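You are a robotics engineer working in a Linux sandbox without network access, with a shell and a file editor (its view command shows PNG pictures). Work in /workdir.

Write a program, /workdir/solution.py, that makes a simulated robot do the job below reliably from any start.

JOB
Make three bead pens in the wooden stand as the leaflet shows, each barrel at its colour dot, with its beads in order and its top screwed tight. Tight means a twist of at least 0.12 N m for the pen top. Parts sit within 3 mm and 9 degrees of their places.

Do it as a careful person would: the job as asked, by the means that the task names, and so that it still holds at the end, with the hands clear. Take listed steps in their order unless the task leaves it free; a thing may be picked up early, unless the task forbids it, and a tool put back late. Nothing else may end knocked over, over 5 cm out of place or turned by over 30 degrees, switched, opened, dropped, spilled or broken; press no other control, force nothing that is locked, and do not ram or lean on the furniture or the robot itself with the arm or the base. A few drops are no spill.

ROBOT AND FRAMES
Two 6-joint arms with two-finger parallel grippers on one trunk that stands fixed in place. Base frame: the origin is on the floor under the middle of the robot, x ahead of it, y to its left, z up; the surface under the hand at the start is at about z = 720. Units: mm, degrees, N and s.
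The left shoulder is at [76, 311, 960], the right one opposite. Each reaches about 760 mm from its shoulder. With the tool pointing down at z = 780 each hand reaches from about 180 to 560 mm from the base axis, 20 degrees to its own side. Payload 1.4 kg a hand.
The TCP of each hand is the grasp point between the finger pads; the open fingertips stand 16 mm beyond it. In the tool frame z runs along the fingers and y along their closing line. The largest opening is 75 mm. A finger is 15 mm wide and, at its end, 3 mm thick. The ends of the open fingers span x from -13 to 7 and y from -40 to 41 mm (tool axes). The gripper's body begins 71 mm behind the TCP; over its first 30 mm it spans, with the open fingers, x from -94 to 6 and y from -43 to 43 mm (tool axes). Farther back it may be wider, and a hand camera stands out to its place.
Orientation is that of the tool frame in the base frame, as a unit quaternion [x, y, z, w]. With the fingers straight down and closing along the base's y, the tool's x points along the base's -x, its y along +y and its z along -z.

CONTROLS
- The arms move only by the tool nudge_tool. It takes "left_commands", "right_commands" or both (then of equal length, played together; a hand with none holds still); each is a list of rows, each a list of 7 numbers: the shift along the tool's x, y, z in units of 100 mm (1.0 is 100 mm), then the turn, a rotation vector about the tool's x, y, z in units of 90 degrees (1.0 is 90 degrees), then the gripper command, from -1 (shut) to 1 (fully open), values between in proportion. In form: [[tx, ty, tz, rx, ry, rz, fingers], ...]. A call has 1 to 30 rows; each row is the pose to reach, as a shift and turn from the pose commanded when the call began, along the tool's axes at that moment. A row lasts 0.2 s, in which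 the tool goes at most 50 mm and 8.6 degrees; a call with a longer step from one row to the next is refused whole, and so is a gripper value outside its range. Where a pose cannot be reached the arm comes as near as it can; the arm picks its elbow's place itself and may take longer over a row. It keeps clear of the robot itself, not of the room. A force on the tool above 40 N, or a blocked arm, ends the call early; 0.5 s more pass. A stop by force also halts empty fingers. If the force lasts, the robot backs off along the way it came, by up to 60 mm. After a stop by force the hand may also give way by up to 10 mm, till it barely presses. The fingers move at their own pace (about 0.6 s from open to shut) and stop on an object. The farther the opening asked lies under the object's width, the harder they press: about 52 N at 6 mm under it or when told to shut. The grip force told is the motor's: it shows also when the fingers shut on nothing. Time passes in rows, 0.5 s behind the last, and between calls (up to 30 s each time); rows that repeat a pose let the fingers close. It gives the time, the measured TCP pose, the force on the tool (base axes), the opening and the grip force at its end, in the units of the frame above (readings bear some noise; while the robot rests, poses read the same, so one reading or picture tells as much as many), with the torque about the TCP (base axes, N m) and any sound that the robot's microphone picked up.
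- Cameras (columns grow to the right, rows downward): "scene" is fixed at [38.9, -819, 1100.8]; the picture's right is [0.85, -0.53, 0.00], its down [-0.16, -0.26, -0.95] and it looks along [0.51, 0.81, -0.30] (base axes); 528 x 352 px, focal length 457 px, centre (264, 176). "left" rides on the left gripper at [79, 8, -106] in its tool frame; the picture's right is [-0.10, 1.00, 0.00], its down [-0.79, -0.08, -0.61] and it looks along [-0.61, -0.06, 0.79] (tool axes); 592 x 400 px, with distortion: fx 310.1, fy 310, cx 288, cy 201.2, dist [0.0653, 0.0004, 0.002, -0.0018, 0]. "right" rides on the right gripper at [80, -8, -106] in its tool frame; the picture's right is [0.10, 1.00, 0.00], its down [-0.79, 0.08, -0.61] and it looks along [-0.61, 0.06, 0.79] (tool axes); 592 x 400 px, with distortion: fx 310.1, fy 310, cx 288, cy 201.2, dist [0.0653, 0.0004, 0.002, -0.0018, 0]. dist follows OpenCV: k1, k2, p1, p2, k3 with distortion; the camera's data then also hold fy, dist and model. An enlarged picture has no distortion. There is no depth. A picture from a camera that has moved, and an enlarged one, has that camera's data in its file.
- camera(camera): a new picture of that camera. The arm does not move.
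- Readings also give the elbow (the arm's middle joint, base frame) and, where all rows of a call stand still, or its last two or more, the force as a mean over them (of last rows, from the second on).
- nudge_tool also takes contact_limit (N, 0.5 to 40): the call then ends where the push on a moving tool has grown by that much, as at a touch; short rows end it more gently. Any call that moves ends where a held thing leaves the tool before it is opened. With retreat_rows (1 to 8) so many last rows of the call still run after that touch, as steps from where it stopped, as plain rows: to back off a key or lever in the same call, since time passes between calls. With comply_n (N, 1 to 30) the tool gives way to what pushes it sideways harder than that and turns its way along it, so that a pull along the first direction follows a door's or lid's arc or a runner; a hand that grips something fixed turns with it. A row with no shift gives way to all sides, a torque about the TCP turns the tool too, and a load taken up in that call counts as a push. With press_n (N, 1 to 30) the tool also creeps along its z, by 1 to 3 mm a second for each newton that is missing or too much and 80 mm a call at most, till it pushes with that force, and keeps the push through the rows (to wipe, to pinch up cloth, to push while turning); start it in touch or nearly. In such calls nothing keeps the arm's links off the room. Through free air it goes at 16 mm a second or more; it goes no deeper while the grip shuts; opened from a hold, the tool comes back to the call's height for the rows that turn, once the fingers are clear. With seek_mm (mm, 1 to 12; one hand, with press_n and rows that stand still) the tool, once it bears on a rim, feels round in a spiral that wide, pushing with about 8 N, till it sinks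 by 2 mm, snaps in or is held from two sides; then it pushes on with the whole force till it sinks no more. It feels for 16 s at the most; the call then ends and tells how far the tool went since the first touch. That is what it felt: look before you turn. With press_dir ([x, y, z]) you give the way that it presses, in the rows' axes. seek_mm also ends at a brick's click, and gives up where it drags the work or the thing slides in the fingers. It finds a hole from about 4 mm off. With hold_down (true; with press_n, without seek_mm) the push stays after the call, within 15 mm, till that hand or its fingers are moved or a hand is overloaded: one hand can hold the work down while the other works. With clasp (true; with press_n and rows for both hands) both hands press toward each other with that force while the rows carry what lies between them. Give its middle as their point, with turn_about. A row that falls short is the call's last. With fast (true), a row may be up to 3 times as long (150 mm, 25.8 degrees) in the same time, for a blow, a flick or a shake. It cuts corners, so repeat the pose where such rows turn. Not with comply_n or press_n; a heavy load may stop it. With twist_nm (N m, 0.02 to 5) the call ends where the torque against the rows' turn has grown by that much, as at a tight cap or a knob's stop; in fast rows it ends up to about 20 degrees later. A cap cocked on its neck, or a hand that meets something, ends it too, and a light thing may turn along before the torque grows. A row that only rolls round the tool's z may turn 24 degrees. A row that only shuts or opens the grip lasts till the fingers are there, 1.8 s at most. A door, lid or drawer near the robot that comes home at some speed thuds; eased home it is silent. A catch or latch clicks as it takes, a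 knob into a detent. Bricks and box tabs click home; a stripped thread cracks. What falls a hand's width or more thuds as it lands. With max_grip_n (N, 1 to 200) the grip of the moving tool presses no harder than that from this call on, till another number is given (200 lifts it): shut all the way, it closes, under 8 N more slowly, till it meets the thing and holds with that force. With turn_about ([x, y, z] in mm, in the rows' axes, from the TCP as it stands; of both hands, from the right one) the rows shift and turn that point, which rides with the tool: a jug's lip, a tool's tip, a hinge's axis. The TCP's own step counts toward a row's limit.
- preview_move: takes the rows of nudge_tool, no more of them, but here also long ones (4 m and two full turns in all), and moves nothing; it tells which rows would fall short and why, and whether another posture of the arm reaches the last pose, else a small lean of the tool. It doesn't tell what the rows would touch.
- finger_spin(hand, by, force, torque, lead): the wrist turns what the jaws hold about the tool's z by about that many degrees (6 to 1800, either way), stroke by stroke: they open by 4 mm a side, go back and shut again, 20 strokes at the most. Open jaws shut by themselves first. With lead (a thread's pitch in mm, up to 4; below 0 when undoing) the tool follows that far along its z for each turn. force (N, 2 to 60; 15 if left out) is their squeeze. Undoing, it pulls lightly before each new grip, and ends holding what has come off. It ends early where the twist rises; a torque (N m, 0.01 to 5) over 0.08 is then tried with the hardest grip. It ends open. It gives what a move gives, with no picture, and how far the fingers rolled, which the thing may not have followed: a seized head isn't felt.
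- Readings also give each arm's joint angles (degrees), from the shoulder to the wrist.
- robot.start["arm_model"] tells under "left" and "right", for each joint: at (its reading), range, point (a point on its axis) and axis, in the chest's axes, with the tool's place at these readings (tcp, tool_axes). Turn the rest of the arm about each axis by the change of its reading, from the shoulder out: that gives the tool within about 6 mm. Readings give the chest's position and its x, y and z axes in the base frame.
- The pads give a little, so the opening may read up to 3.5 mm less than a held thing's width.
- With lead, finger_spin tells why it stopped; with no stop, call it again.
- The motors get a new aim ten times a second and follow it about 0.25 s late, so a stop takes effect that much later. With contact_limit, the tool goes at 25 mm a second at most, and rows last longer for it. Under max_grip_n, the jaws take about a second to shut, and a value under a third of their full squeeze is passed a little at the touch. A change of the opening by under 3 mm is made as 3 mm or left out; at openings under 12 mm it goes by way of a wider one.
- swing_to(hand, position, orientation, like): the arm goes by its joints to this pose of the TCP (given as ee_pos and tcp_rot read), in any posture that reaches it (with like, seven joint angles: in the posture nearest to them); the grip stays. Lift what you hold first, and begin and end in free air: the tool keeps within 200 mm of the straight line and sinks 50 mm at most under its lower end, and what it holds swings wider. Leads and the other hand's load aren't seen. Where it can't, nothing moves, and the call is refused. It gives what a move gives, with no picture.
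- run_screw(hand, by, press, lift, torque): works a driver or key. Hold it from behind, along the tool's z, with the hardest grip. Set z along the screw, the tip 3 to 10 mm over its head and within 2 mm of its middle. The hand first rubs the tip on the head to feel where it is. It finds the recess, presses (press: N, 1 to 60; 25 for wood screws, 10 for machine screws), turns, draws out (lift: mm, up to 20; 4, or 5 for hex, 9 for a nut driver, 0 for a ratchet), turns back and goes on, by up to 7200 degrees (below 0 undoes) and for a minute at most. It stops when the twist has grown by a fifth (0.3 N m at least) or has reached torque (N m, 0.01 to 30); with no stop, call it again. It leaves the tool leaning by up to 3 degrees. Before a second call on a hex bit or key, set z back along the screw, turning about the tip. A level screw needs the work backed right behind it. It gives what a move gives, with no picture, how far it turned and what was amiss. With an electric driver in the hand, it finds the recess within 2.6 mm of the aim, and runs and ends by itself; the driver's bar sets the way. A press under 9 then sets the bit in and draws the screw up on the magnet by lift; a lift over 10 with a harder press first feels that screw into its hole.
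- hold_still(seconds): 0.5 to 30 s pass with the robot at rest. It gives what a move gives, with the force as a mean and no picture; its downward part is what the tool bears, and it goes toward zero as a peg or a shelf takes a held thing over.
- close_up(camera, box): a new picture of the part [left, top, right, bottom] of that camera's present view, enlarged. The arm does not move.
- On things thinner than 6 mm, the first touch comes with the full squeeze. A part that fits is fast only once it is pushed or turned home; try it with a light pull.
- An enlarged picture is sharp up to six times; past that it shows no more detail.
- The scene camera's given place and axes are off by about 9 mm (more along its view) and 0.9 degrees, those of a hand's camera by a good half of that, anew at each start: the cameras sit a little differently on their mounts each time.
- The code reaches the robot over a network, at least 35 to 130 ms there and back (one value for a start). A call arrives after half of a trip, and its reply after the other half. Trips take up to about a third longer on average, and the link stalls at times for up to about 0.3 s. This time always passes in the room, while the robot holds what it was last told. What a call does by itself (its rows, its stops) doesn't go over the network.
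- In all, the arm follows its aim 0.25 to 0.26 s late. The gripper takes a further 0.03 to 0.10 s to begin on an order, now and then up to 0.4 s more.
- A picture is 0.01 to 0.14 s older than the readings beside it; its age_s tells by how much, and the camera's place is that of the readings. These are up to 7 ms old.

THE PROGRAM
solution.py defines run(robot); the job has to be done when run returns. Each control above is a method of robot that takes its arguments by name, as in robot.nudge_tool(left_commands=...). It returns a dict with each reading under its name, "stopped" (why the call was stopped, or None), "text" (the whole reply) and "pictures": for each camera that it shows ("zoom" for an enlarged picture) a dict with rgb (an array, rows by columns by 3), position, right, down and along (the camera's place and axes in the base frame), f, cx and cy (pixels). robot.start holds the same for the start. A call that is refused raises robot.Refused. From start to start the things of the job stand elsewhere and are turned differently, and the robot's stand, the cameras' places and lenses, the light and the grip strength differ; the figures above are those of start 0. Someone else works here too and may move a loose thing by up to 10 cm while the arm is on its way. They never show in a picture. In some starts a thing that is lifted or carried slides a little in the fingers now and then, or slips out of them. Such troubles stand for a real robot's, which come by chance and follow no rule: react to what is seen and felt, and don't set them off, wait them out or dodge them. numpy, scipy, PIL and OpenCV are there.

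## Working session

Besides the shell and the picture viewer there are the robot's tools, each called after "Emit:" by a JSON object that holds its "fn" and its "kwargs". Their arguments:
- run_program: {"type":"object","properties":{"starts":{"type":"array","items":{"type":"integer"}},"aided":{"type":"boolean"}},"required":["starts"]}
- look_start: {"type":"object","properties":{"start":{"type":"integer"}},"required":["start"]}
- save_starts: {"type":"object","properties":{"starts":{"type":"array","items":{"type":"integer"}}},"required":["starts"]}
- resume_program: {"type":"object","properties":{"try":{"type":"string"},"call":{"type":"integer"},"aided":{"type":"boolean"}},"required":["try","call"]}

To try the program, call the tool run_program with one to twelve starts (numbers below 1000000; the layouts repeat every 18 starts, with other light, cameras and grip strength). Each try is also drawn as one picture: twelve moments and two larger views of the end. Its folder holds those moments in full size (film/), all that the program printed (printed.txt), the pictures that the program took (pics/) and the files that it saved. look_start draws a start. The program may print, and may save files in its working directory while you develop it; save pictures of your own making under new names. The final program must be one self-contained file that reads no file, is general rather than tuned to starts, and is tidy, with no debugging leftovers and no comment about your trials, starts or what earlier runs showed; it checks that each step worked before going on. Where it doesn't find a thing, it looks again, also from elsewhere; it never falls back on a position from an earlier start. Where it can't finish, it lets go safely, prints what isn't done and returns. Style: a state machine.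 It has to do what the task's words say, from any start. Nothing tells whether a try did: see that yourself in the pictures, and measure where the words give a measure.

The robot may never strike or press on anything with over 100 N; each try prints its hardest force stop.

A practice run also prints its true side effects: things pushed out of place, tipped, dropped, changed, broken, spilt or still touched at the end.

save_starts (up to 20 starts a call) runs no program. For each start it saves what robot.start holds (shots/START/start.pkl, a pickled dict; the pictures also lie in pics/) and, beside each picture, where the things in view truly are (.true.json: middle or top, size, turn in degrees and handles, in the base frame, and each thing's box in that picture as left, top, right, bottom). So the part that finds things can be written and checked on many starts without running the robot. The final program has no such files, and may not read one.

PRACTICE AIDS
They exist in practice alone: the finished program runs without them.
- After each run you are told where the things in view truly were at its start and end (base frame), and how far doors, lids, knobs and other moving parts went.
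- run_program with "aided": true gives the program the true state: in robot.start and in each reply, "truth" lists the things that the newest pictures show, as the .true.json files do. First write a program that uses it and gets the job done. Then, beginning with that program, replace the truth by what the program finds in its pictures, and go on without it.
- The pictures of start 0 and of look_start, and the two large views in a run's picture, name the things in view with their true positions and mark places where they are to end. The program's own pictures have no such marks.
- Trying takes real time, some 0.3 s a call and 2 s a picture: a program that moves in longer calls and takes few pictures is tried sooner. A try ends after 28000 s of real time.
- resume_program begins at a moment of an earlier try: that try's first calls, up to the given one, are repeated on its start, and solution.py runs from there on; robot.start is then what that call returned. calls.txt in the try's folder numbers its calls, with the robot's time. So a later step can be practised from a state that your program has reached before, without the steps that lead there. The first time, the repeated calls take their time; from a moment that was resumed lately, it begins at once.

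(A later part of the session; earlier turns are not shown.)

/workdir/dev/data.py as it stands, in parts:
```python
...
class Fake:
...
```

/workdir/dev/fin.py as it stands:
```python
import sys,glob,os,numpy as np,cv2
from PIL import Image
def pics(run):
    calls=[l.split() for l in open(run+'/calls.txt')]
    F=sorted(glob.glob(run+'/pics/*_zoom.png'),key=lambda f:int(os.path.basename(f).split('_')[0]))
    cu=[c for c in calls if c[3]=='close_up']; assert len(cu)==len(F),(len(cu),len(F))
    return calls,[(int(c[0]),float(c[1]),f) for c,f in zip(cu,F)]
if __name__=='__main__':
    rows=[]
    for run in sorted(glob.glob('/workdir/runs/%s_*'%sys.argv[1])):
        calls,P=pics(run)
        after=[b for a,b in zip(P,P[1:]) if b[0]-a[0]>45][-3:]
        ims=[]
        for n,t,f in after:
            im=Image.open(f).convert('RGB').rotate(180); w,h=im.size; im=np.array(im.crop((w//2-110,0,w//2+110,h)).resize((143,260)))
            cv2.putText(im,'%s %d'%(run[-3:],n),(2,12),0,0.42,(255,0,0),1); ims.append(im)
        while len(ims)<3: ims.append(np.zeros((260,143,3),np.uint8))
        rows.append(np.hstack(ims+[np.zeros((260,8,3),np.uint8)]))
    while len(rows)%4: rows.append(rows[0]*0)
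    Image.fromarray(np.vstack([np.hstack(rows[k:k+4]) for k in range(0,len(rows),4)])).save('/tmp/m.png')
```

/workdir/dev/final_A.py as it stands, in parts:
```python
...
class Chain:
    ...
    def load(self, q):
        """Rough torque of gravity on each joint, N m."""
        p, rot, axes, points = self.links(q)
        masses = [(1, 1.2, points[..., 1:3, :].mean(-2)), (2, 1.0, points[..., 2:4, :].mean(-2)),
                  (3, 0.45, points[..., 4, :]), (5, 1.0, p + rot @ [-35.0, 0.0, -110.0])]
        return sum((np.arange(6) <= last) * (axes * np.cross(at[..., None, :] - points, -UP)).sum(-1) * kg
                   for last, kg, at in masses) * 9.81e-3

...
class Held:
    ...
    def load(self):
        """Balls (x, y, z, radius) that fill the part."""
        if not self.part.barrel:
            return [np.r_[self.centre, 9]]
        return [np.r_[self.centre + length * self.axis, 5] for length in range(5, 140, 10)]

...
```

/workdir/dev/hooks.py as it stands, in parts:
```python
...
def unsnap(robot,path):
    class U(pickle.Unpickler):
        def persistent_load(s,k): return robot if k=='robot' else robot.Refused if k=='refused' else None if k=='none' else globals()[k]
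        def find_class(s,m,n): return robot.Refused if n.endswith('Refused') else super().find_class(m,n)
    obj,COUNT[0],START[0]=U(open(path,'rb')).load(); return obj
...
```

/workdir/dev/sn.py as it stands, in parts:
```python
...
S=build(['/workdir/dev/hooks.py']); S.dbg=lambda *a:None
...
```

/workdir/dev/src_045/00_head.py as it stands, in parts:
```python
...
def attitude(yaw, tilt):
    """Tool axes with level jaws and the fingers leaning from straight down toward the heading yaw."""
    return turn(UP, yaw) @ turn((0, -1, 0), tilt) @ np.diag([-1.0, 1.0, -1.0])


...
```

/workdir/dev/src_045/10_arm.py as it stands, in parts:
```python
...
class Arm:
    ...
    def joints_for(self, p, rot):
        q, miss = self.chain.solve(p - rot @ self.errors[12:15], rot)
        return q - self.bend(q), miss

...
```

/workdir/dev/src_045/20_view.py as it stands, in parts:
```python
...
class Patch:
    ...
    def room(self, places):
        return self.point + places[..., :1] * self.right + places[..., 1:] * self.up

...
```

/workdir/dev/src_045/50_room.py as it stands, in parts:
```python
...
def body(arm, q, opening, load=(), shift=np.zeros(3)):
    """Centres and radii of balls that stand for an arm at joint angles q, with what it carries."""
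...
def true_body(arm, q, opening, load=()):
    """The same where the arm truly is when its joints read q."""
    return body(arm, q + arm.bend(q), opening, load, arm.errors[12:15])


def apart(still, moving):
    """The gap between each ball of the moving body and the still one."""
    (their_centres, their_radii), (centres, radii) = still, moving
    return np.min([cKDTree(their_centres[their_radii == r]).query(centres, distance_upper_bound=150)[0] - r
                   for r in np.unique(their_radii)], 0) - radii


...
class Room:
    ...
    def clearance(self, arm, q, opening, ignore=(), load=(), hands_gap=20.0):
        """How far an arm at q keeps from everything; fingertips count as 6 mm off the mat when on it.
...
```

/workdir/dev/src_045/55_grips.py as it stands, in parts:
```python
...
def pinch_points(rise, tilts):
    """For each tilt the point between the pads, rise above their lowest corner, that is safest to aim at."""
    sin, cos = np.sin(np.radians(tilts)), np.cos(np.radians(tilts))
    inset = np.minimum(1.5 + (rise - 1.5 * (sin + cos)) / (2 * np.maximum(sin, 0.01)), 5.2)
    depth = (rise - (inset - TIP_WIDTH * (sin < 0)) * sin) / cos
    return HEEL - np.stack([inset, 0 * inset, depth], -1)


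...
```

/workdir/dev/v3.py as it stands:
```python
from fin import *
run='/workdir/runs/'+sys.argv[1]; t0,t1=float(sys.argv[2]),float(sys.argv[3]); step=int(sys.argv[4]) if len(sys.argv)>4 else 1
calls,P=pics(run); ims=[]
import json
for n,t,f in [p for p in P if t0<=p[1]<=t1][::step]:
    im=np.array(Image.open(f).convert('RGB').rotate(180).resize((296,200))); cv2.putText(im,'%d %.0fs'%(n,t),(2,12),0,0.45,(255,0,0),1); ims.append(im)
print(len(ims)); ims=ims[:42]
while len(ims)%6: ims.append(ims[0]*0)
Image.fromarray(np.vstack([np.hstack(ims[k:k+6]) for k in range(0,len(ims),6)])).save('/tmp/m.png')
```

```bash
cd /workdir; cp dev/final_A.py solution.py; ls runs/046_start141/film runs/046_start159/film | head -40; cat dev/calls.py; cd dev; python3 - <<'E'
import pickle,numpy as np
np.set_printoptions(precision=1,suppress=True,linewidth=220)
C=pickle.load(open('/workdir/runs/046_start141/log.pkl','rb'))['calls']
for a,b in ((1315,1370),(1985,2012)):
  for c in C:
    if a<=c['n']<=b and 'p' in c:
        print(c['n'],'%.0f'%c['t'],c['stack'].split('<',1)[1][:22].ljust(22),c['p'],c['yt'],'aim-p',c['aimp']-c['p'],'F',c['force'],'Mz %.2f'%c['torque'][2],'w',c['w'],'lag',c['aim']-c['q'],c['stopped'] or '')
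E
```

```text
runs/046_start141/film:
00_0s.png
01_93s.png
02_193s.png
03_393s.png
04_759s.png
05_1046s.png
06_1290s.png
07_1767s.png
08_2409s.png
09_2964s.png
10_3471s.png
11_3978s.png

runs/046_start159/film:
00_0s.png
01_85s.png
02_140s.png
03_272s.png
04_542s.png
05_745s.png
06_1023s.png
07_1269s.png
08_1732s.png
09_2370s.png
10_2629s.png
11_3050s.png
import sys,pickle,numpy as np
np.set_printoptions(precision=1,suppress=True,linewidth=200)
L=pickle.load(open('/workdir/runs/%s/log.pkl'%sys.argv[1],'rb'))
a,b=int(sys.argv[2]),int(sys.argv[3])
for c in L['calls']:
    if a<=c['n']<=b:
        print(c['n'],c.get('t'),c['name'][:5],c['rows'],c['stack'].replace('play<','')[:34],*([c['side'][0],c['p'],c['yt'],'aim',c['aimp']-c['p'],'F',c['force'],'w',c['w']] if 'p' in c else []),c.get('stopped') or '',[n[:110] for n in c.get("notes",[]) if "allow a turn" not in n] or '')
1315 1856 follow<go<hover<tighte [565.8  61.1 887.4] [-54.9  40.4] aim-p [ -3.6  -2.8 -15.1] F [0.  0.3 0.9] Mz -0.03 w 21.1 lag [ 0.5  1.1  0.9 -0.9  0.9  0.2] 
1317 1857 trim<settle<hover<tigh [565.5  61.2 885. ] [-54.9  40.2] aim-p [-2.1 -3.8 -2.1] F [ 0.1 -0.3 -0.3] Mz -0.03 w 21.1 lag [ 0.5  0.1  0.2 -0.1  0.5  0.2] 
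1319 1858 trim<settle<hover<tigh [565.5  61.  884.9] [-54.9  40.2] aim-p [-2.4 -2.9 -2.1] F [-1.7  0.3 -0.3] Mz -0.01 w 21.1 lag [0.5 0.1 0.2 0.  0.4 0.2] 
1321 1859 trim<settle<hover<tigh [565.5  61.  884.9] [-54.9  40.2] aim-p [-2.8 -2.5 -2.1] F [ 2.5 -1.5 -0.3] Mz -0.03 w 21.1 lag [0.4 0.1 0.1 0.2 0.3 0.2] 
1323 1861 trim<settle<hover<tigh [565.4  61.1 884.8] [-54.9  40.2] aim-p [-3.5 -2.5 -2.2] F [ 3.1 -0.6  0.5] Mz -0.02 w 21.1 lag [0.3 0.1 0.  0.4 0.2 0.2] 
1325 1862 trim<settle<hover<tigh [565.3  61.  884.8] [-54.9  40.2] aim-p [-3.5 -2.8 -1.6] F [0.3 0.9 0.3] Mz 0.03 w 21.1 lag [0.4 0.  0.1 0.4 0.1 0.2] 
1327 1863 trim<settle<hover<tigh [565.3  60.9 884.8] [-55.   40.2] aim-p [-3.4 -2.5 -1. ] F [-0.6 -0.4  0.8] Mz 0.03 w 21.1 lag [ 0.4 -0.   0.1  0.4  0.1  0.2] 
1329 1864 trim<settle<hover<tigh [565.2  60.9 884.8] [-55.   40.2] aim-p [-3.3 -2.6 -0.4] F [-0.5 -0.9  0.2] Mz 0.00 w 21.1 lag [ 0.3 -0.1  0.1  0.4  0.   0.2] 
1331 1865 trim<settle<hover<tigh [563.7  60.2 888.1] [-55.2  40.5] aim-p [-1.8 -2.1 -3.2] F [ 1.6 -0.1  1. ] Mz -0.02 w 21.1 lag [ 0.4  0.4 -0.1  0.1  0.4  0.2] 
1333 1866 trim<settle<hover<tigh [563.9  61.8 886.4] [-54.9  40.1] aim-p [-1.7 -3.1 -2.4] F [ 2.6 -0.9  1.5] Mz -0.02 w 21.1 lag [ 0.3  0.3 -0.2  0.1 -0.1  0.2] 
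1335 1869 follow<pivot<wind_back [566.7  64.  888.8] [-29.4  40.7] aim-p [-4.  -9.4  7.1] F [ 5.5 -0.2  0.5] Mz -0.07 w 21.1 lag [ 1.  -1.   0.6 -0.6  0.5  1.3] 
1337 1871 follow<pivot<stroke<ti [568.3  61.5 889. ] [-79.7  40.2] aim-p [-2.6 -0.4 -8.3] F [-6.8  0.8 -0.7] Mz 0.08 w 21.1 lag [ 0.1  1.4 -1.1  1.2 -0.8 -0.7] 
1339 1874 follow<pivot<wind_back [563.2  73.2 879.5] [-36.5  38.6] aim-p [ -2.  -19.2  13.8] F [ 5.6  0.9 -0.1] Mz -0.15 w 20.9 lag [ 1.4 -1.2  0.2 -1.7 -0.8  1.6] 
1341 1876 follow<pivot<stroke<ti [569.   60.9 889. ] [-80.1  40.1] aim-p [-4.4 -0.1 -9.8] F [-6.9  1.2 -1.3] Mz 0.04 w 21.2 lag [ 0.   1.3 -0.5  1.1 -1.  -0.4] 
1343 1879 follow<pivot<wind_back [563.9  69.4 879.9] [-45.   38.7] aim-p [ -3.3 -16.2  13.7] F [ 5.6 -0.1  0.3] Mz -0.12 w 20.9 lag [ 1.4 -1.7  0.9 -1.8 -0.   1.6] 
1345 1881 follow<pivot<stroke<ti [568.6  61.6 887. ] [-79.8  39.9] aim-p [-5.4 -0.7 -9.3] F [-6.8  1.  -1.5] Mz 0.09 w 21.2 lag [ 0.1  1.3 -0.5  1.3 -1.2 -0.6] 
1347 1883 follow<pivot<wind_back [560.7  67.4 883. ] [-53.4  38.7] aim-p [ -0.5 -15.1  11.4] F [4.6 1.3 1.4] Mz -0.16 w 21.1 lag [ 1.3 -1.1  0.5 -1.9  0.3  1.5] 
1349 1885 follow<pivot<stroke<ti [562.3  61.1 885.1] [-80.2  40. ] aim-p [-0.2 -0.5 -8.1] F [-6.3  1.4 -0.9] Mz 0.03 w 21.1 lag [ 0.   1.8 -1.8  1.2 -0.7 -0.6] 
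1351 1887 follow<pivot<wind_back [565.   60.1 884.3] [-61.6  39.9] aim-p [-1.9 -8.9 10.9] F [ 5.7 -0.9  0.9] Mz -0.05 w 21.1 lag [ 0.9 -1.1 -0.  -0.3  0.7  1.1] 
1353 1889 follow<pivot<stroke<ti [563.9  60.2 884.7] [-80.3  39.9] aim-p [-1.2 -0.1 -7.6] F [-7.6  1.  -0.8] Mz 0.01 w 21.1 lag [-0.   1.3 -0.9  0.7 -0.7 -0.5] 
1355 1891 follow<pivot<wind_back [566.   58.  885.3] [-61.7  39.8] aim-p [-3.4 -7.3 11.5] F [ 6.  -1.3  0.3] Mz -0.08 w 21.1 lag [ 0.8 -2.   1.4 -1.1  0.6  1. ] 
1357 1893 trim<settle<wind_back< [564.   60.4 885.5] [-61.6  39. ] aim-p [-4.8 -3.2  1.4] F [ 0.7  0.5 -0.4] Mz -0.03 w 21.1 lag [ 0.5 -0.4  0.3  0.6  0.7  0.6] 
1359 1895 follow<pivot<stroke<ti [565.9  58.7 886.5] [-80.2  40.1] aim-p [-2.3  1.5 -8.4] F [-4.4  0.4 -0.4] Mz 0.03 w 21.1 lag [-0.1  1.1 -0.4  0.8 -0.7 -0.7] 
1361 1897 follow<pivot<wind_back [563.7  61.  884.8] [-61.8  40. ] aim-p [-2.5 -8.5 13. ] F [ 5.5 -1.1  1. ] Mz -0.12 w 21.1 lag [ 1.  -1.7  0.7 -0.7  1.   1.1] 
1363 1899 follow<pivot<stroke<ti [563.5  60.8 885.3] [-80.   39.8] aim-p [-0.2 -0.1 -7.2] F [-8.1  0.6 -1.3] Mz 0.05 w 21.1 lag [-0.1  1.5 -1.4  1.  -0.8 -0.8] 
1365 1901 follow<pivot<wind_back [564.1  59.1 886.3] [-62.2  40. ] aim-p [-2.5 -7.1 12.7] F [ 7.5 -0.8  1. ] Mz -0.05 w 21.1 lag [ 0.9 -2.   1.2 -1.1  1.1  1.3] 
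1367 1903 trim<settle<wind_back< [564.6  60.9 885.5] [-61.7  39.5] aim-p [-1.4 -4.5  5. ] F [0.5 0.  0.6] Mz -0.02 w 21.1 lag [ 0.6 -0.7  0.2 -0.3  0.8  0.4] 
1369 1905 follow<pivot<stroke<ti [565.3  61.9 885.6] [-79.8  40. ] aim-p [-1.2 -1.  -7.3] F [-6.4  1.3 -1. ] Mz 0.03 w 0.0 lag [ 0.1  1.7 -1.6  1.3 -0.8 -0.8] 
1985 2742 follow<pivot<wind_back [563.   56.2 886.4] [-25.8  40.5] aim-p [-7.4 -4.1  2.1] F [ 5.7 -1.3  1.6] Mz -0.07 w 20.7 lag [ 1.1 -1.3  1.7 -0.5  2.4  2.8] 
1987 2744 trim<settle<wind_back< [562.4  56.5 886. ] [-25.6  40.6] aim-p [-18.3   1.8  -7.2] F [ 5.5 -2.  -0.3] Mz -0.01 w 20.7 lag [ 0.9 -0.6  1.   3.6  1.7  2.2] 
1989 2746 follow<pivot<stroke<ti [562.9  61.4 882.8] [-59.6  39. ] aim-p [-16.   -0.4 -18. ] F [-3.6  2.3 -0.1] Mz 0.14 w 20.7 lag [ 0.5  0.9  1.4  1.5 -0.5  1.7] 
1991 2749 follow<pivot<wind_back [563.9  57.4 885.9] [-25.8  41.3] aim-p [-9.7 -5.4 -0.5] F [ 4.7 -1.5  0.7] Mz -0.09 w 20.7 lag [ 1.3 -0.8  1.2  0.5  2.3  2.9] 
1993 2751 trim<settle<wind_back< [563.3  56.5 885.9] [-25.9  41.3] aim-p [-18.8  -3.9  -6.9] F [ 5.1 -0.6  0.2] Mz 0.02 w 20.7 lag [ 1.  -0.7  1.3  2.7  0.3  2.3] 
1995 2752 trim<settle<wind_back< [563.2  56.4 885.8] [-25.9  41.3] aim-p [-20.1  -0.9  -8.6] F [ 5.5 -1.1  0.6] Mz 0.05 w 20.7 lag [ 0.9 -0.6  1.2  3.4  0.8  2.2] 
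1997 2755 follow<pivot<stroke<ti [566.   61.8 885.2] [-59.5  39.8] aim-p [-20.9  -1.5 -21.1] F [-2.8  0.4  0.4] Mz 0.12 w 10.9 lag [ 0.8  1.   1.5  2.4 -0.5  1.6] 
1999 2758 follow<pivot<wind_back [562.2  81.2 879.4] [-23.9  38.7] aim-p [-11.2 -30.3   2.8] F [2.8 4.4 1.7] Mz -0.22 w 20.6 lag [ 2.8 -0.5  0.8 -1.6 -0.5  4.1] 
2001 2760 follow<pivot<stroke<ti [559.6  65.2 878.8] [-59.7  38.3] aim-p [-16.1  -6.1 -14.8] F [-3.8  2.  -1. ] Mz 0.05 w 20.7 lag [ 1.   0.8  1.1  1.2 -0.9  2. ] 
2003 2762 follow<pivot<wind_back [560.5  78.3 878.5] [-32.   38.1] aim-p [-10.3 -29.4   5.9] F [5.1 2.4 2.2] Mz -0.21 w 20.6 lag [ 2.8 -0.9  1.  -2.1 -0.1  3.9] 
2005 2764 follow<pivot<stroke<ti [559.7  65.1 878.2] [-59.8  38.1] aim-p [-15.8  -8.3 -12.4] F [-3.6  2.2 -1.8] Mz 0.06 w 20.7 lag [ 1.   0.4  1.5  0.5 -1.3  2.3] 
2007 2766 follow<pivot<wind_back [561.2  74.6 878.7] [-40.2  37.9] aim-p [-10.8 -27.7   7.8] F [5.7 2.7 0.8] Mz -0.20 w 20.6 lag [ 2.7 -1.4  1.6 -2.4  0.   3.8] 
2009 2768 follow<pivot<stroke<ti [560.   64.8 878.8] [-59.5  38.5] aim-p [-16.2  -9.9 -11. ] F [-3.2  2.5 -0.2] Mz 0.00 w 20.6 lag [ 1.1  0.6  0.8  1.2 -1.5  2.1] 
2011 2770 follow<pivot<wind_back [561.5  70.4 879.6] [-48.5  37.9] aim-p [-10.4 -25.9   9.5] F [4.7 2.9 0.5] Mz -0.16 w 20.6 lag [ 2.5 -1.7  1.9 -2.6  0.1  3.6] 
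```

View /workdir/runs/046_start141/film.png

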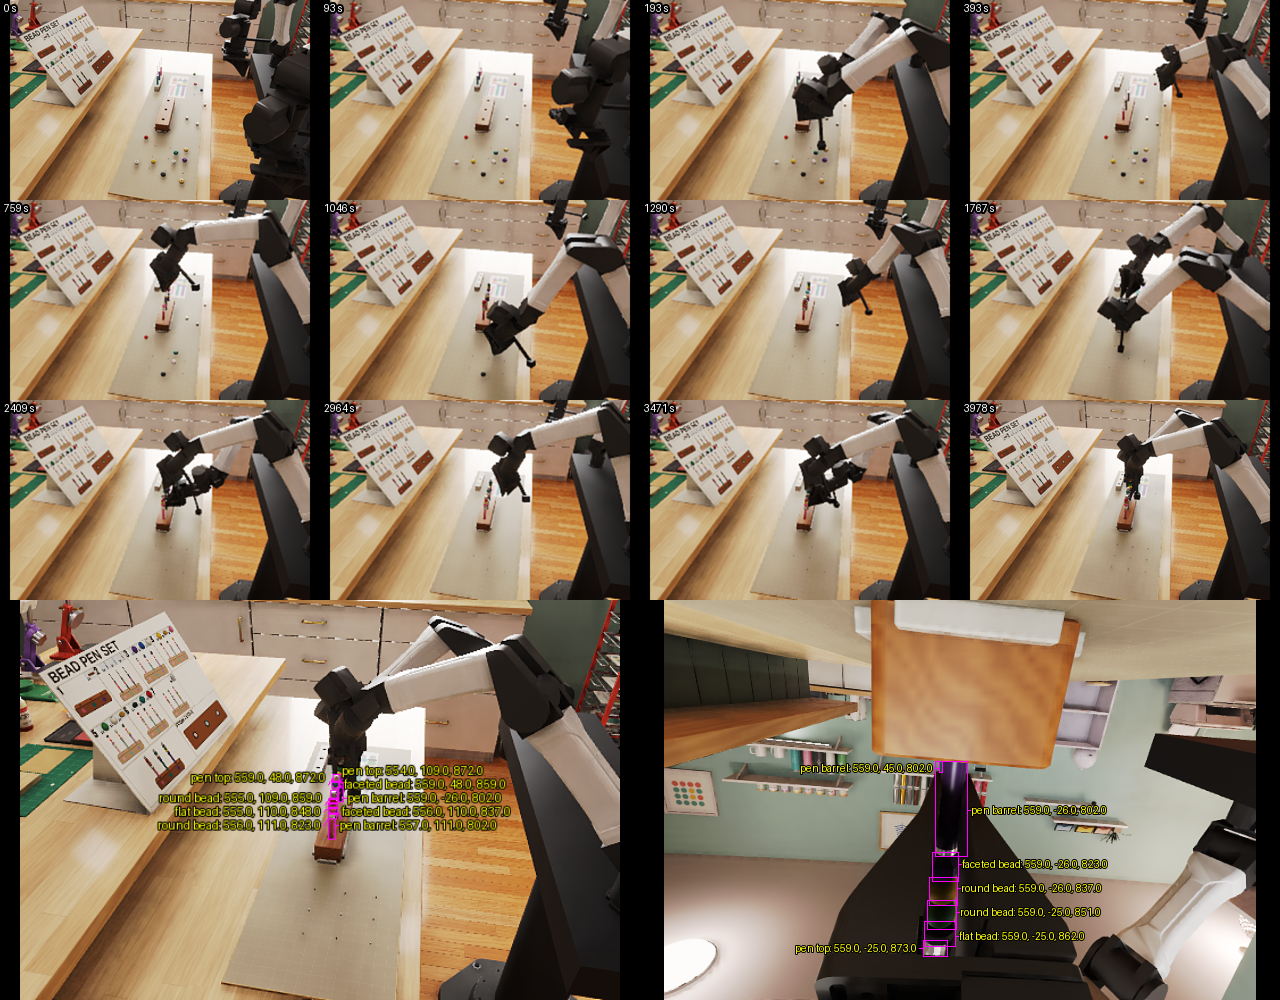

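```bash
cd /workdir; sed -n 25,36p src/55_grips.py; sed -n 70,76p src/55_grips.py; cat dev/sn.py | head -30; cat dev/st3.py | head -30; ls runs/046_start141/snap_1[02]* runs/046_start159/snap*; grep -n "TROUBLE the pink part is not on" -B32 runs/046_start159/dbg.txt | cut -c1-170
```

```text
def jaws_for(shape):
    return shape.width + 10


def pinch_points(rise, tilts):
    """For each tilt the point between the pads, rise above their lowest corner, that is safest to aim at."""
    sin, cos = np.sin(np.radians(tilts)), np.cos(np.radians(tilts))
    inset = np.minimum(1.5 + (rise - 1.5 * (sin + cos)) / (2 * np.maximum(sin, 0.01)), 5.2)
    depth = (rise - (inset - TIP_WIDTH * (sin < 0)) * sin) / cos
    return HEEL - np.stack([inset, 0 * inset, depth], -1)




def stretch(q):
    """A cost for postures in which the arm is too straight to be moved finely."""
    return (np.maximum(STRETCHED - q[..., 2], 0) / 12) ** 2


import sys,time,re; sys.path.insert(0,'/workdir/dev')
from data import *
S=build(['/workdir/dev/hooks.py']); S.dbg=lambda *a:None
np.set_printoptions(precision=1,suppress=True,linewidth=200)
def snapshot(run,k=-1):
    f=sorted(glob.glob('/workdir/runs/%s/snap_*.pkl'%run),key=lambda f:int(re.findall(r'(\d+)\.pkl',f)[0]))[k]
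    return S.unsnap(Fake(None),f)
import sys; sys.path.insert(0,'/workdir/dev')
from sn import *
M=[0]; S.dbg=lambda *a: M.__setitem__(0,a[1])
j=snapshot('035_start44'); room=j.room; room.parts=[]; room.tried=[]
for a in j.arms: a.errors=S.Arm.USUAL_ERRORS.copy()
def gap(room,pen,a):
    rot=S.attitude(a.yaw,S.HOLD_TILT); q=a.holder.joints_for(pen.waist-rot@S.HOLD_POINT,rot)[0]
    rot=S.attitude(np.linspace(a.first,a.last,10),a.tilt); t=a.turner.joints_for(pen.crown-rot@a.point,rot)[0]
    pl=lambda arm,q: (S.box_distance(S.body(arm,q,10)[0],*S.PLATE)-S.body(arm,q,10)[1]).min()-6
    return ' g%2d p%2d/%2d e%3d'%(S.apart(S.body(a.holder,q,10),S.body(a.turner,t,22)).min(),min(99,pl(a.holder,q)),min(99,pl(a.turner,t)),t[:,2].min())
for x,y in((365,-50),(365,50),(365,100),(415,-50),(415,0),(415,100),(465,50),(515,-100),(515,-50),(515,0),(515,100),(565,50)):
    room.pens=[S.Pen(c,S.Mark([x,y+(1-i)*70,765],1),True,5) for i,c in enumerate(S.LEAFLET)]; room.align()
    out=[]; t=time.time()
    for pen in room.pens:
        a=S.stances(room,pen); a=a[0] if a else None
        out.append('%s%4d t%2d %4d..%4d m%4.1f'%(a.holder.side[0],a.yaw,a.tilt,a.first,a.last,M[0])+gap(room,pen,a) if a else 'none %.1f'%M[0])
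    print(x,y,' | '.join(out),'%.1fs'%(time.time()-t),flush=True)
runs/046_start141/snap_1003.pkl
runs/046_start141/snap_1076.pkl
runs/046_start141/snap_1288.pkl
runs/046_start159/snap_1043.pkl
runs/046_start159/snap_1081.pkl
runs/046_start159/snap_1118.pkl
runs/046_start159/snap_1203.pkl
runs/046_start159/snap_125.pkl
runs/046_start159/snap_1260.pkl
runs/046_start159/snap_1460.pkl
runs/046_start159/snap_1529.pkl
runs/046_start159/snap_159.pkl
runs/046_start159/snap_1652.pkl
runs/046_start159/snap_1871.pkl
runs/046_start159/snap_189.pkl
runs/046_start159/snap_1979.pkl
runs/046_start159/snap_2212.pkl
runs/046_start159/snap_238.pkl
runs/046_start159/snap_298.pkl
runs/046_start159/snap_337.pkl
runs/046_start159/snap_438.pkl
runs/046_start159/snap_564.pkl
runs/046_start159/snap_702.pkl
runs/046_start159/snap_834.pkl
runs/046_start159/snap_871.pkl
runs/046_start159/snap_905.pkl
runs/046_start159/snap_92.pkl
runs/046_start159/snap_944.pkl
runs/046_start159/snap_993.pkl
163- 385   measure [-3.2  6.2  1.4] hold [-1.7 -0.5 -1.2] tip [-2.2  1.6 -0.6] rel [ 1.6  3.9 14.6] res [-0.2]
164- 387   hover was 4.6
165- 390   held own 0.51 fingers 0.77 [-6.4  2.3] arc 1.54 [0.1 0.3] depth 0.1
166- 390   rod right 0.80 0.00 []
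167- 390   rod left 0.83 0.00 []
168- 390   measure [-2.6  5.9  2.4] hold [-4.5 -0.  -3.2] tip [-1.1  2.3 -0.5] rel [ 1.3 -1.5  8.8] res [-0.7]
169- 392   hover was 1.1
170- 394   held own 0.49 fingers 0.74 [-6.8  0.5] arc 0.96 [-0.6 -0.1] depth -0.6
171- 394   rod right 0.78 2.00 []
172- 394   rod left 0.83 2.00 []
173- 394   measure [-3.3  6.   0.4] hold [-4.   0.9 -3.7] tip [-1.7  2.2 -0.5] rel [1.7 0.9 4. ] res []
174- 397   hover was 1.6
175- 399   held own 0.50 fingers 0.75 [-6.2  0.7] arc 1.29 [ 1.2 -0. ] depth 1.3
176- 399   rod right 0.79 0.00 []
177- 399   rod left 0.80 0.00 []
178- 399   measure [-2.9  5.4  0.6] hold [-4.9  0.9 -2. ] tip [-1.2  2.  -1.1] rel [ 3.1 -2.   5.3] res [0.4]
179- 401   hover was 2.8
180- 403   held own 0.52 fingers 0.75 [-6.2  1.4] arc 1.50 [ 0.7 -0.1] depth 0.8
181- 403   rod right 0.80 0.00 []
182- 403   rod left 0.78 0.00 []
183- 403   measure [-2.7  5.5  1.3] hold [-4.7  0.9 -2.5] tip [-1.3  2.2 -0.9] rel [ 1.7 -0.2  6.7] res [-0.7]
184- 405  sunk 17.66 -12.72 [-1.9  0.8  1.1]
185- 407   held own 0.44 fingers 0.81 [-6.3  1.2] arc 0.52 [0.6 0.7] depth 0.6
186- 407   rod right 0.85 22.50 []
187- 407   rod left 0.81 20.50 []
188- 407   measure [-2.8  5.6  1.1] hold [-1.   0.8 -0.7] tip [-1.7  3.3 -0.9] rel [ -2.2   0.8 -17.3] res []
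189- 409 STATE check pink pink 605.10
190- 410 check pink 0.15 [-6.5 -1.8] gap 0.30
191- 414 check pink 0.16 [ 1.7 -2.1] gap 0.32
192- 419 check pink 0.17 [-1.4 -2.4] gap 0.29
193- 423 check pink 0.16 [-0. -3.] gap 0.30
194- 428 check pink 0.14 [-5.4 -2.1] gap 0.30
195: 428 TROUBLE the pink part is not on the pink pen
```

```bash
cd /workdir/dev; sed -n 145,163p ../runs/046_start159/dbg.txt | cut -c1-170; python3 calls.py 046_start159 400 410 | cut -c1-190; python3 v3.py 046_start159 545 612
```

```text
 337 STATE choose purple purple 498.50
 337 STATE fetch pink pink 498.50
 337 grip pink False right [ 460.7 -245.6  733. ] 23.00 15 15.00 25.09
 341 confirm pink 0.63 [2.8 1.6 0. ]
 341 grip pink True left [ 461.1 -244.8  733. ] 297 45 45 2.78
 346 confirm by outline pink 0.61 0.32
 346 confirm pink 0.61 [-1.9  1.1  0. ]
 354 low pink 0.70 [ 0.1 -0.2] 1.53
 354   miss [-6.9 -1.3  0. ]
 364 low pink 0.65 [-0.1 -1.3] 1.69
 364   miss [-4.5  0.5  0. ]
 373 low pink 0.67 [ 0.  -1.8] 1.86
 373   miss [-1.1  0.   0. ]
 374 grip 15.10 18.50
 376 STATE place pink pink 563.00
 385   held own 0.56 fingers 0.84 [-7.   1.4] arc 0.61 [-1.3  0.9] depth -1.4
 385   rod right 0.82 0.00 []
 385   rod left 0.83 0.00 []
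 385   measure [-3.2  6.2  1.4] hold [-1.7 -0.5 -1.2] tip [-2.2  1.6 -0.6] rel [ 1.6  3.9 14.6] res [-0.2]
400 596.0 nudge 6 trim<settle<hover<line_up l [562.5 128.2 886.2] [-29.   43.5] aim [ 1.1 -1.  -2.2] F [0.5 0.2 1.2] w 15.1  
401 597.8 nudge 6 trim<settle<hover<line_up l [565.3 127.7 887.2] [-28.9  44.2] aim [ 3.7 -2.   1.1] F [-1.3 -0.3 -0.4] w 15.1  
402 None close 0 look<measure<line_up<thread<place  
403 None close 0 look<measure<line_up<thread<place  
404 600.7 nudge 10 dip<sink<lower<thread l [563.8 128.3 871. ] [-28.8  42.6] aim [  1.2  -0.1 -10. ] F [-1.9  0.2  1.2] w 15.1  
405 601.9 nudge 3 dip<sink<lower<thread l [563.2 128.5 868.2] [-28.8  42.3] aim [  1.1  -0.1 -10.2] F [-1.9  0.8  1.1] w 15.1  
406 None close 0 look<measure<check_on<thread<place  
407 None close 0 look<measure<check_on<thread<place  
408 603.3 nudge 3 grip<thread<place<run l [563.3 128.8 867.8] [-28.8  42.2] aim [ 3.1 -0.  -0.5] F [-1.1 -0.2 -0.1] w 28.1  
409 605.1 nudge 6 follow<go<shift<thread l [550.7 135.8 898.9] [-28.9  42.2] aim [-2.2  6.8  6.7] F [ 4.1 -1.1 -1.3] w 28.1  
410 None close 0 look<has_layer<check<run<run  
15
```

View /tmp/m.png

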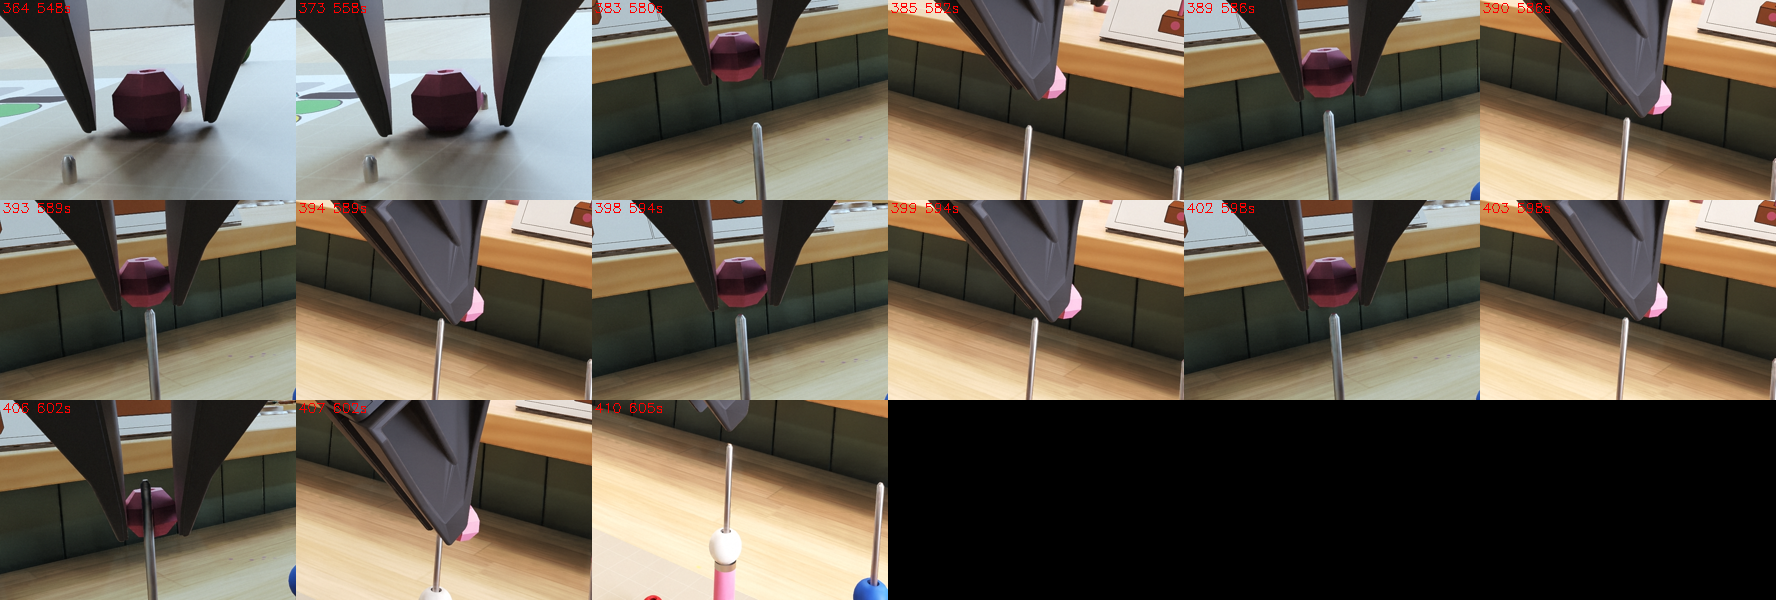

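```bash
cd /workdir/dev; cat > st4.py <<'E'
import sys; sys.path.insert(0,'/workdir/dev')
from sn import *
j=S.unsnap(Fake(None),'/workdir/runs/046_start141/snap_1288.pkl'); room=j.room; pen=room.pens[1]; print(pen.colour,pen.crown)
L,R=sorted(j.arms,key=lambda a:a.side)
for holder,turner,hy,sweep in ((R,L,30,np.arange(-100,31,10.)),(R,L,40,np.arange(-100,31,10.)),(L,R,-30,np.arange(-20,101,10.))):
    rot=S.attitude(hy,S.HOLD_TILT); q=holder.joints_for(pen.waist-rot@S.HOLD_POINT,rot)[0]
    print('holder',holder.side,hy,'q',q,'clear',room.clearance(holder,q,24,[pen],hands_gap=-np.inf)); print('   ',' '.join('%9d'%y for y in sweep))
    for tilt in range(15,61,5):
        rot=S.attitude(sweep,tilt+0*sweep); t,miss=turner.joints_for(pen.crown-rot@S.pinch_points(S.TURN_RISE,tilt),rot)
        g=S.apart(S.true_body(holder,q,10),S.true_body(turner,t,22)).min(-1)
        g2=S.apart(S.body(holder,q,10),S.body(turner,t,22)).min(-1)
        print('%3d'%tilt,' '.join('%3d/%2d/%2d'%(a,b,c) if m<0.5 else '        -' for a,b,c,m in zip(t[:,2],g,g2,miss)))
E
python3 st4.py
```

```text
teal [569.9  57.7 873.5]
holder right 30 q [ 36.   56.9  97.5 -41.9  97.2   1.8] clear 8.36307888212491
         -100       -90       -80       -70       -60       -50       -40       -30       -20       -10         0        10        20        30
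 15         -         -         -         -         -         -         -         -         -         -         -         -         -         -
 20         -         -         -         -         -         -         -         -         -         -         -         -         -         -
 25         -         -         -         -  16/ 6/ 5  31/ 7/ 5  36/ 2/ 5  38/ 3/ 4  38/ 2/ 3  36/ 3/ 5  30/ 5/ 6  14/-16/-7         -         -
 30         -         -         -  33/ 8/ 5  44/ 5/ 4  50/ 6/ 4  54/ 3/ 5  55/ 2/ 4  55/ 2/ 2  53/ 2/ 4  49/ 5/ 5  43/-16/-8  32/-37/-28         -
 35         -         -  32/ 8/ 5  48/ 9/ 5  56/ 5/ 3  62/ 5/ 3  66/ 4/ 5  67/ 1/ 4  67/ 4/ 1  65/ 2/ 3  62/ 4/ 5  56/-15/-8  47/-37/-27  30/-42/-33
 40         -         -  45/ 9/ 5  58/ 8/ 5  66/ 5/ 3  72/ 3/ 3  75/ 4/ 5  77/ 3/ 4  77/ 2/ 1  75/ 3/ 3  71/ 2/ 5  66/-12/-5  57/-35/-26  43/-41/-34
 45         -  29/11/ 7  53/11/ 6  66/ 7/ 5  74/ 6/ 3  80/ 2/ 2  84/ 2/ 3  86/ 5/ 4  86/ 3/ 2  84/ 2/ 3  80/ 1/ 2  74/-11/-4  65/-35/-26  52/-46/-36
 50         -  39/11/ 7  60/11/ 6  73/ 7/ 6  82/ 3/ 3  88/ 4/ 3  91/ 1/ 2  93/ 1/ 4  93/ 1/ 3  91/-2/ 1  87/ 1/-2  81/-9/-5  72/-35/-26  59/-45/-36
 55         -  45/12/ 7  66/11/ 6  79/ 7/ 5  88/ 2/ 4  94/ 1/ 3  98/ 0/ 0 100/-3/ 0 100/ 0/ 1  98/-6/ 0  94/-3/-7  87/-7/-10  78/-29/-26  65/-41/-36
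 60         -  51/12/ 7  72/11/ 6  85/ 7/ 5  94/ 4/ 4 100/ 2/ 2 104/-1/ 1 106/-8/-3 105/-3/-2 103/-10/-2  99/-7/-9  93/-8/-14  84/-25/-19  71/-43/-36
holder right 40 q [ 32.8  56.9  97.5 -41.9  84.6  -2.5] clear 3.3112785641149216
         -100       -90       -80       -70       -60       -50       -40       -30       -20       -10         0        10        20        30
 15         -         -         -         -         -         -         -         -         -         -         -         -         -         -
 20         -         -         -         -         -         -         -         -         -         -         -         -         -         -
 25         -         -         -         -  16/ 8/ 6  31/ 6/ 6  36/ 7/ 5  38/ 2/ 7  38/ 3/ 6  36/ 2/ 4  30/ 3/ 5  14/ 7/ 7         -         -
 30         -         -         -  33/ 8/ 6  44/ 8/ 6  50/ 5/ 5  54/ 6/ 4  55/ 3/ 6  55/ 2/ 5  53/ 2/ 3  49/ 2/ 4  43/ 5/ 7  32/-11/-3         -
 35         -         -  32/ 9/ 8  48/ 8/ 6  56/ 9/ 6  62/ 5/ 5  66/ 5/ 4  67/ 4/ 6  67/ 1/ 5  65/ 4/ 2  62/ 2/ 4  56/ 4/ 6  47/-10/-2  30/-33/-23
 40         -         -  45/10/ 8  58/ 9/ 6  66/ 8/ 6  72/ 5/ 4  75/ 3/ 3  77/ 4/ 5  77/ 3/ 5  75/ 3/ 2  71/ 3/ 4  66/ 2/ 5  57/-9/-1  43/-33/-25
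 45         -  29/11/ 9  53/11/ 9  66/11/ 7  74/ 7/ 6  80/ 6/ 5  84/ 2/ 3  86/ 2/ 4  86/ 5/ 5  84/ 3/ 3  80/ 2/ 3  74/ 1/ 3  65/-8/-1  52/-34/-25
 50         -  39/11/ 9  60/11/ 8  73/11/ 7  82/ 7/ 7  88/ 3/ 5  91/ 4/ 3  93/ 1/ 2  93/ 1/ 3  91/ 1/ 4  87/-2/ 2  81/ 1/ 0  72/-8/-3  59/-34/-25
 55         -  45/11/ 9  66/12/ 8  79/11/ 7  88/ 7/ 6  94/ 2/ 4  98/ 1/ 3 100/ 0/ 2 100/-3/ 0  98/ 0/ 1  94/-6/ 1  87/-3/-3  78/-6/-8  65/-29/-25
 60         -  51/11/ 9  72/12/ 8  85/11/ 7  94/ 7/ 5 100/ 4/ 2 104/ 2/ 1 106/-1/ 2 105/-8/-3 103/-3/-2  99/-10/-1  93/-7/-5  84/-6/-12  71/-25/-19
holder left -30 q [ 24.   49.2 116.2 -55.7  83.1  -1.4] clear 8.363473702620013
          -20       -10         0        10        20        30        40        50        60        70        80        90       100
 15         -         -         -         -         -         -         -         -         -         -         -         -         -
 20         -         -         -         -         -         -         -         -         -         -         -         -         -
 25         -         -         -         -         -         -         -         -         -         -         -         -         -
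 30         -         -         -         -         -         -         -         -         -         -         -         -         -
 35         -         -         -         -         -         -         -         -         -         -         -         -         -
 40         -         -         -  33/ 3/ 1  42/ 3/ 4  45/ 3/ 3  45/ 4/ 3  42/ 3/ 5  33/ 5/ 7         -         -         -         -
 45         -         -  40/ 1/ 3  51/ 2/ 3  56/ 3/ 0  59/ 5/ 3  59/ 2/ 4  56/ 2/ 1  51/ 6/ 6  40/ 7/11         -         -         -
 50         -  37/-8/ 1  53/ 1/ 0  62/-2/ 0  67/ 1/ 0  69/ 1/ 0  70/ 1/ 2  67/ 4/ 3  62/ 3/ 7  53/ 7/10  37/11/14         -         -
 55         -  49/-6/ 0  63/-3/-5  71/-6/-2  76/ 0/-5  78/-3/-2  78/ 0/ 3  76/ 1/ 4  71/ 2/ 4  63/ 7/11  49/11/14         -         -
 60  35/-25/-15  58/-6/-6  70/-7/-9  78/-10/-6  83/-3/-11  85/-8/-3  85/-1/ 3  83/ 2/ 2  78/ 4/ 5  71/ 7/11  58/11/15  35/12/14         -
```

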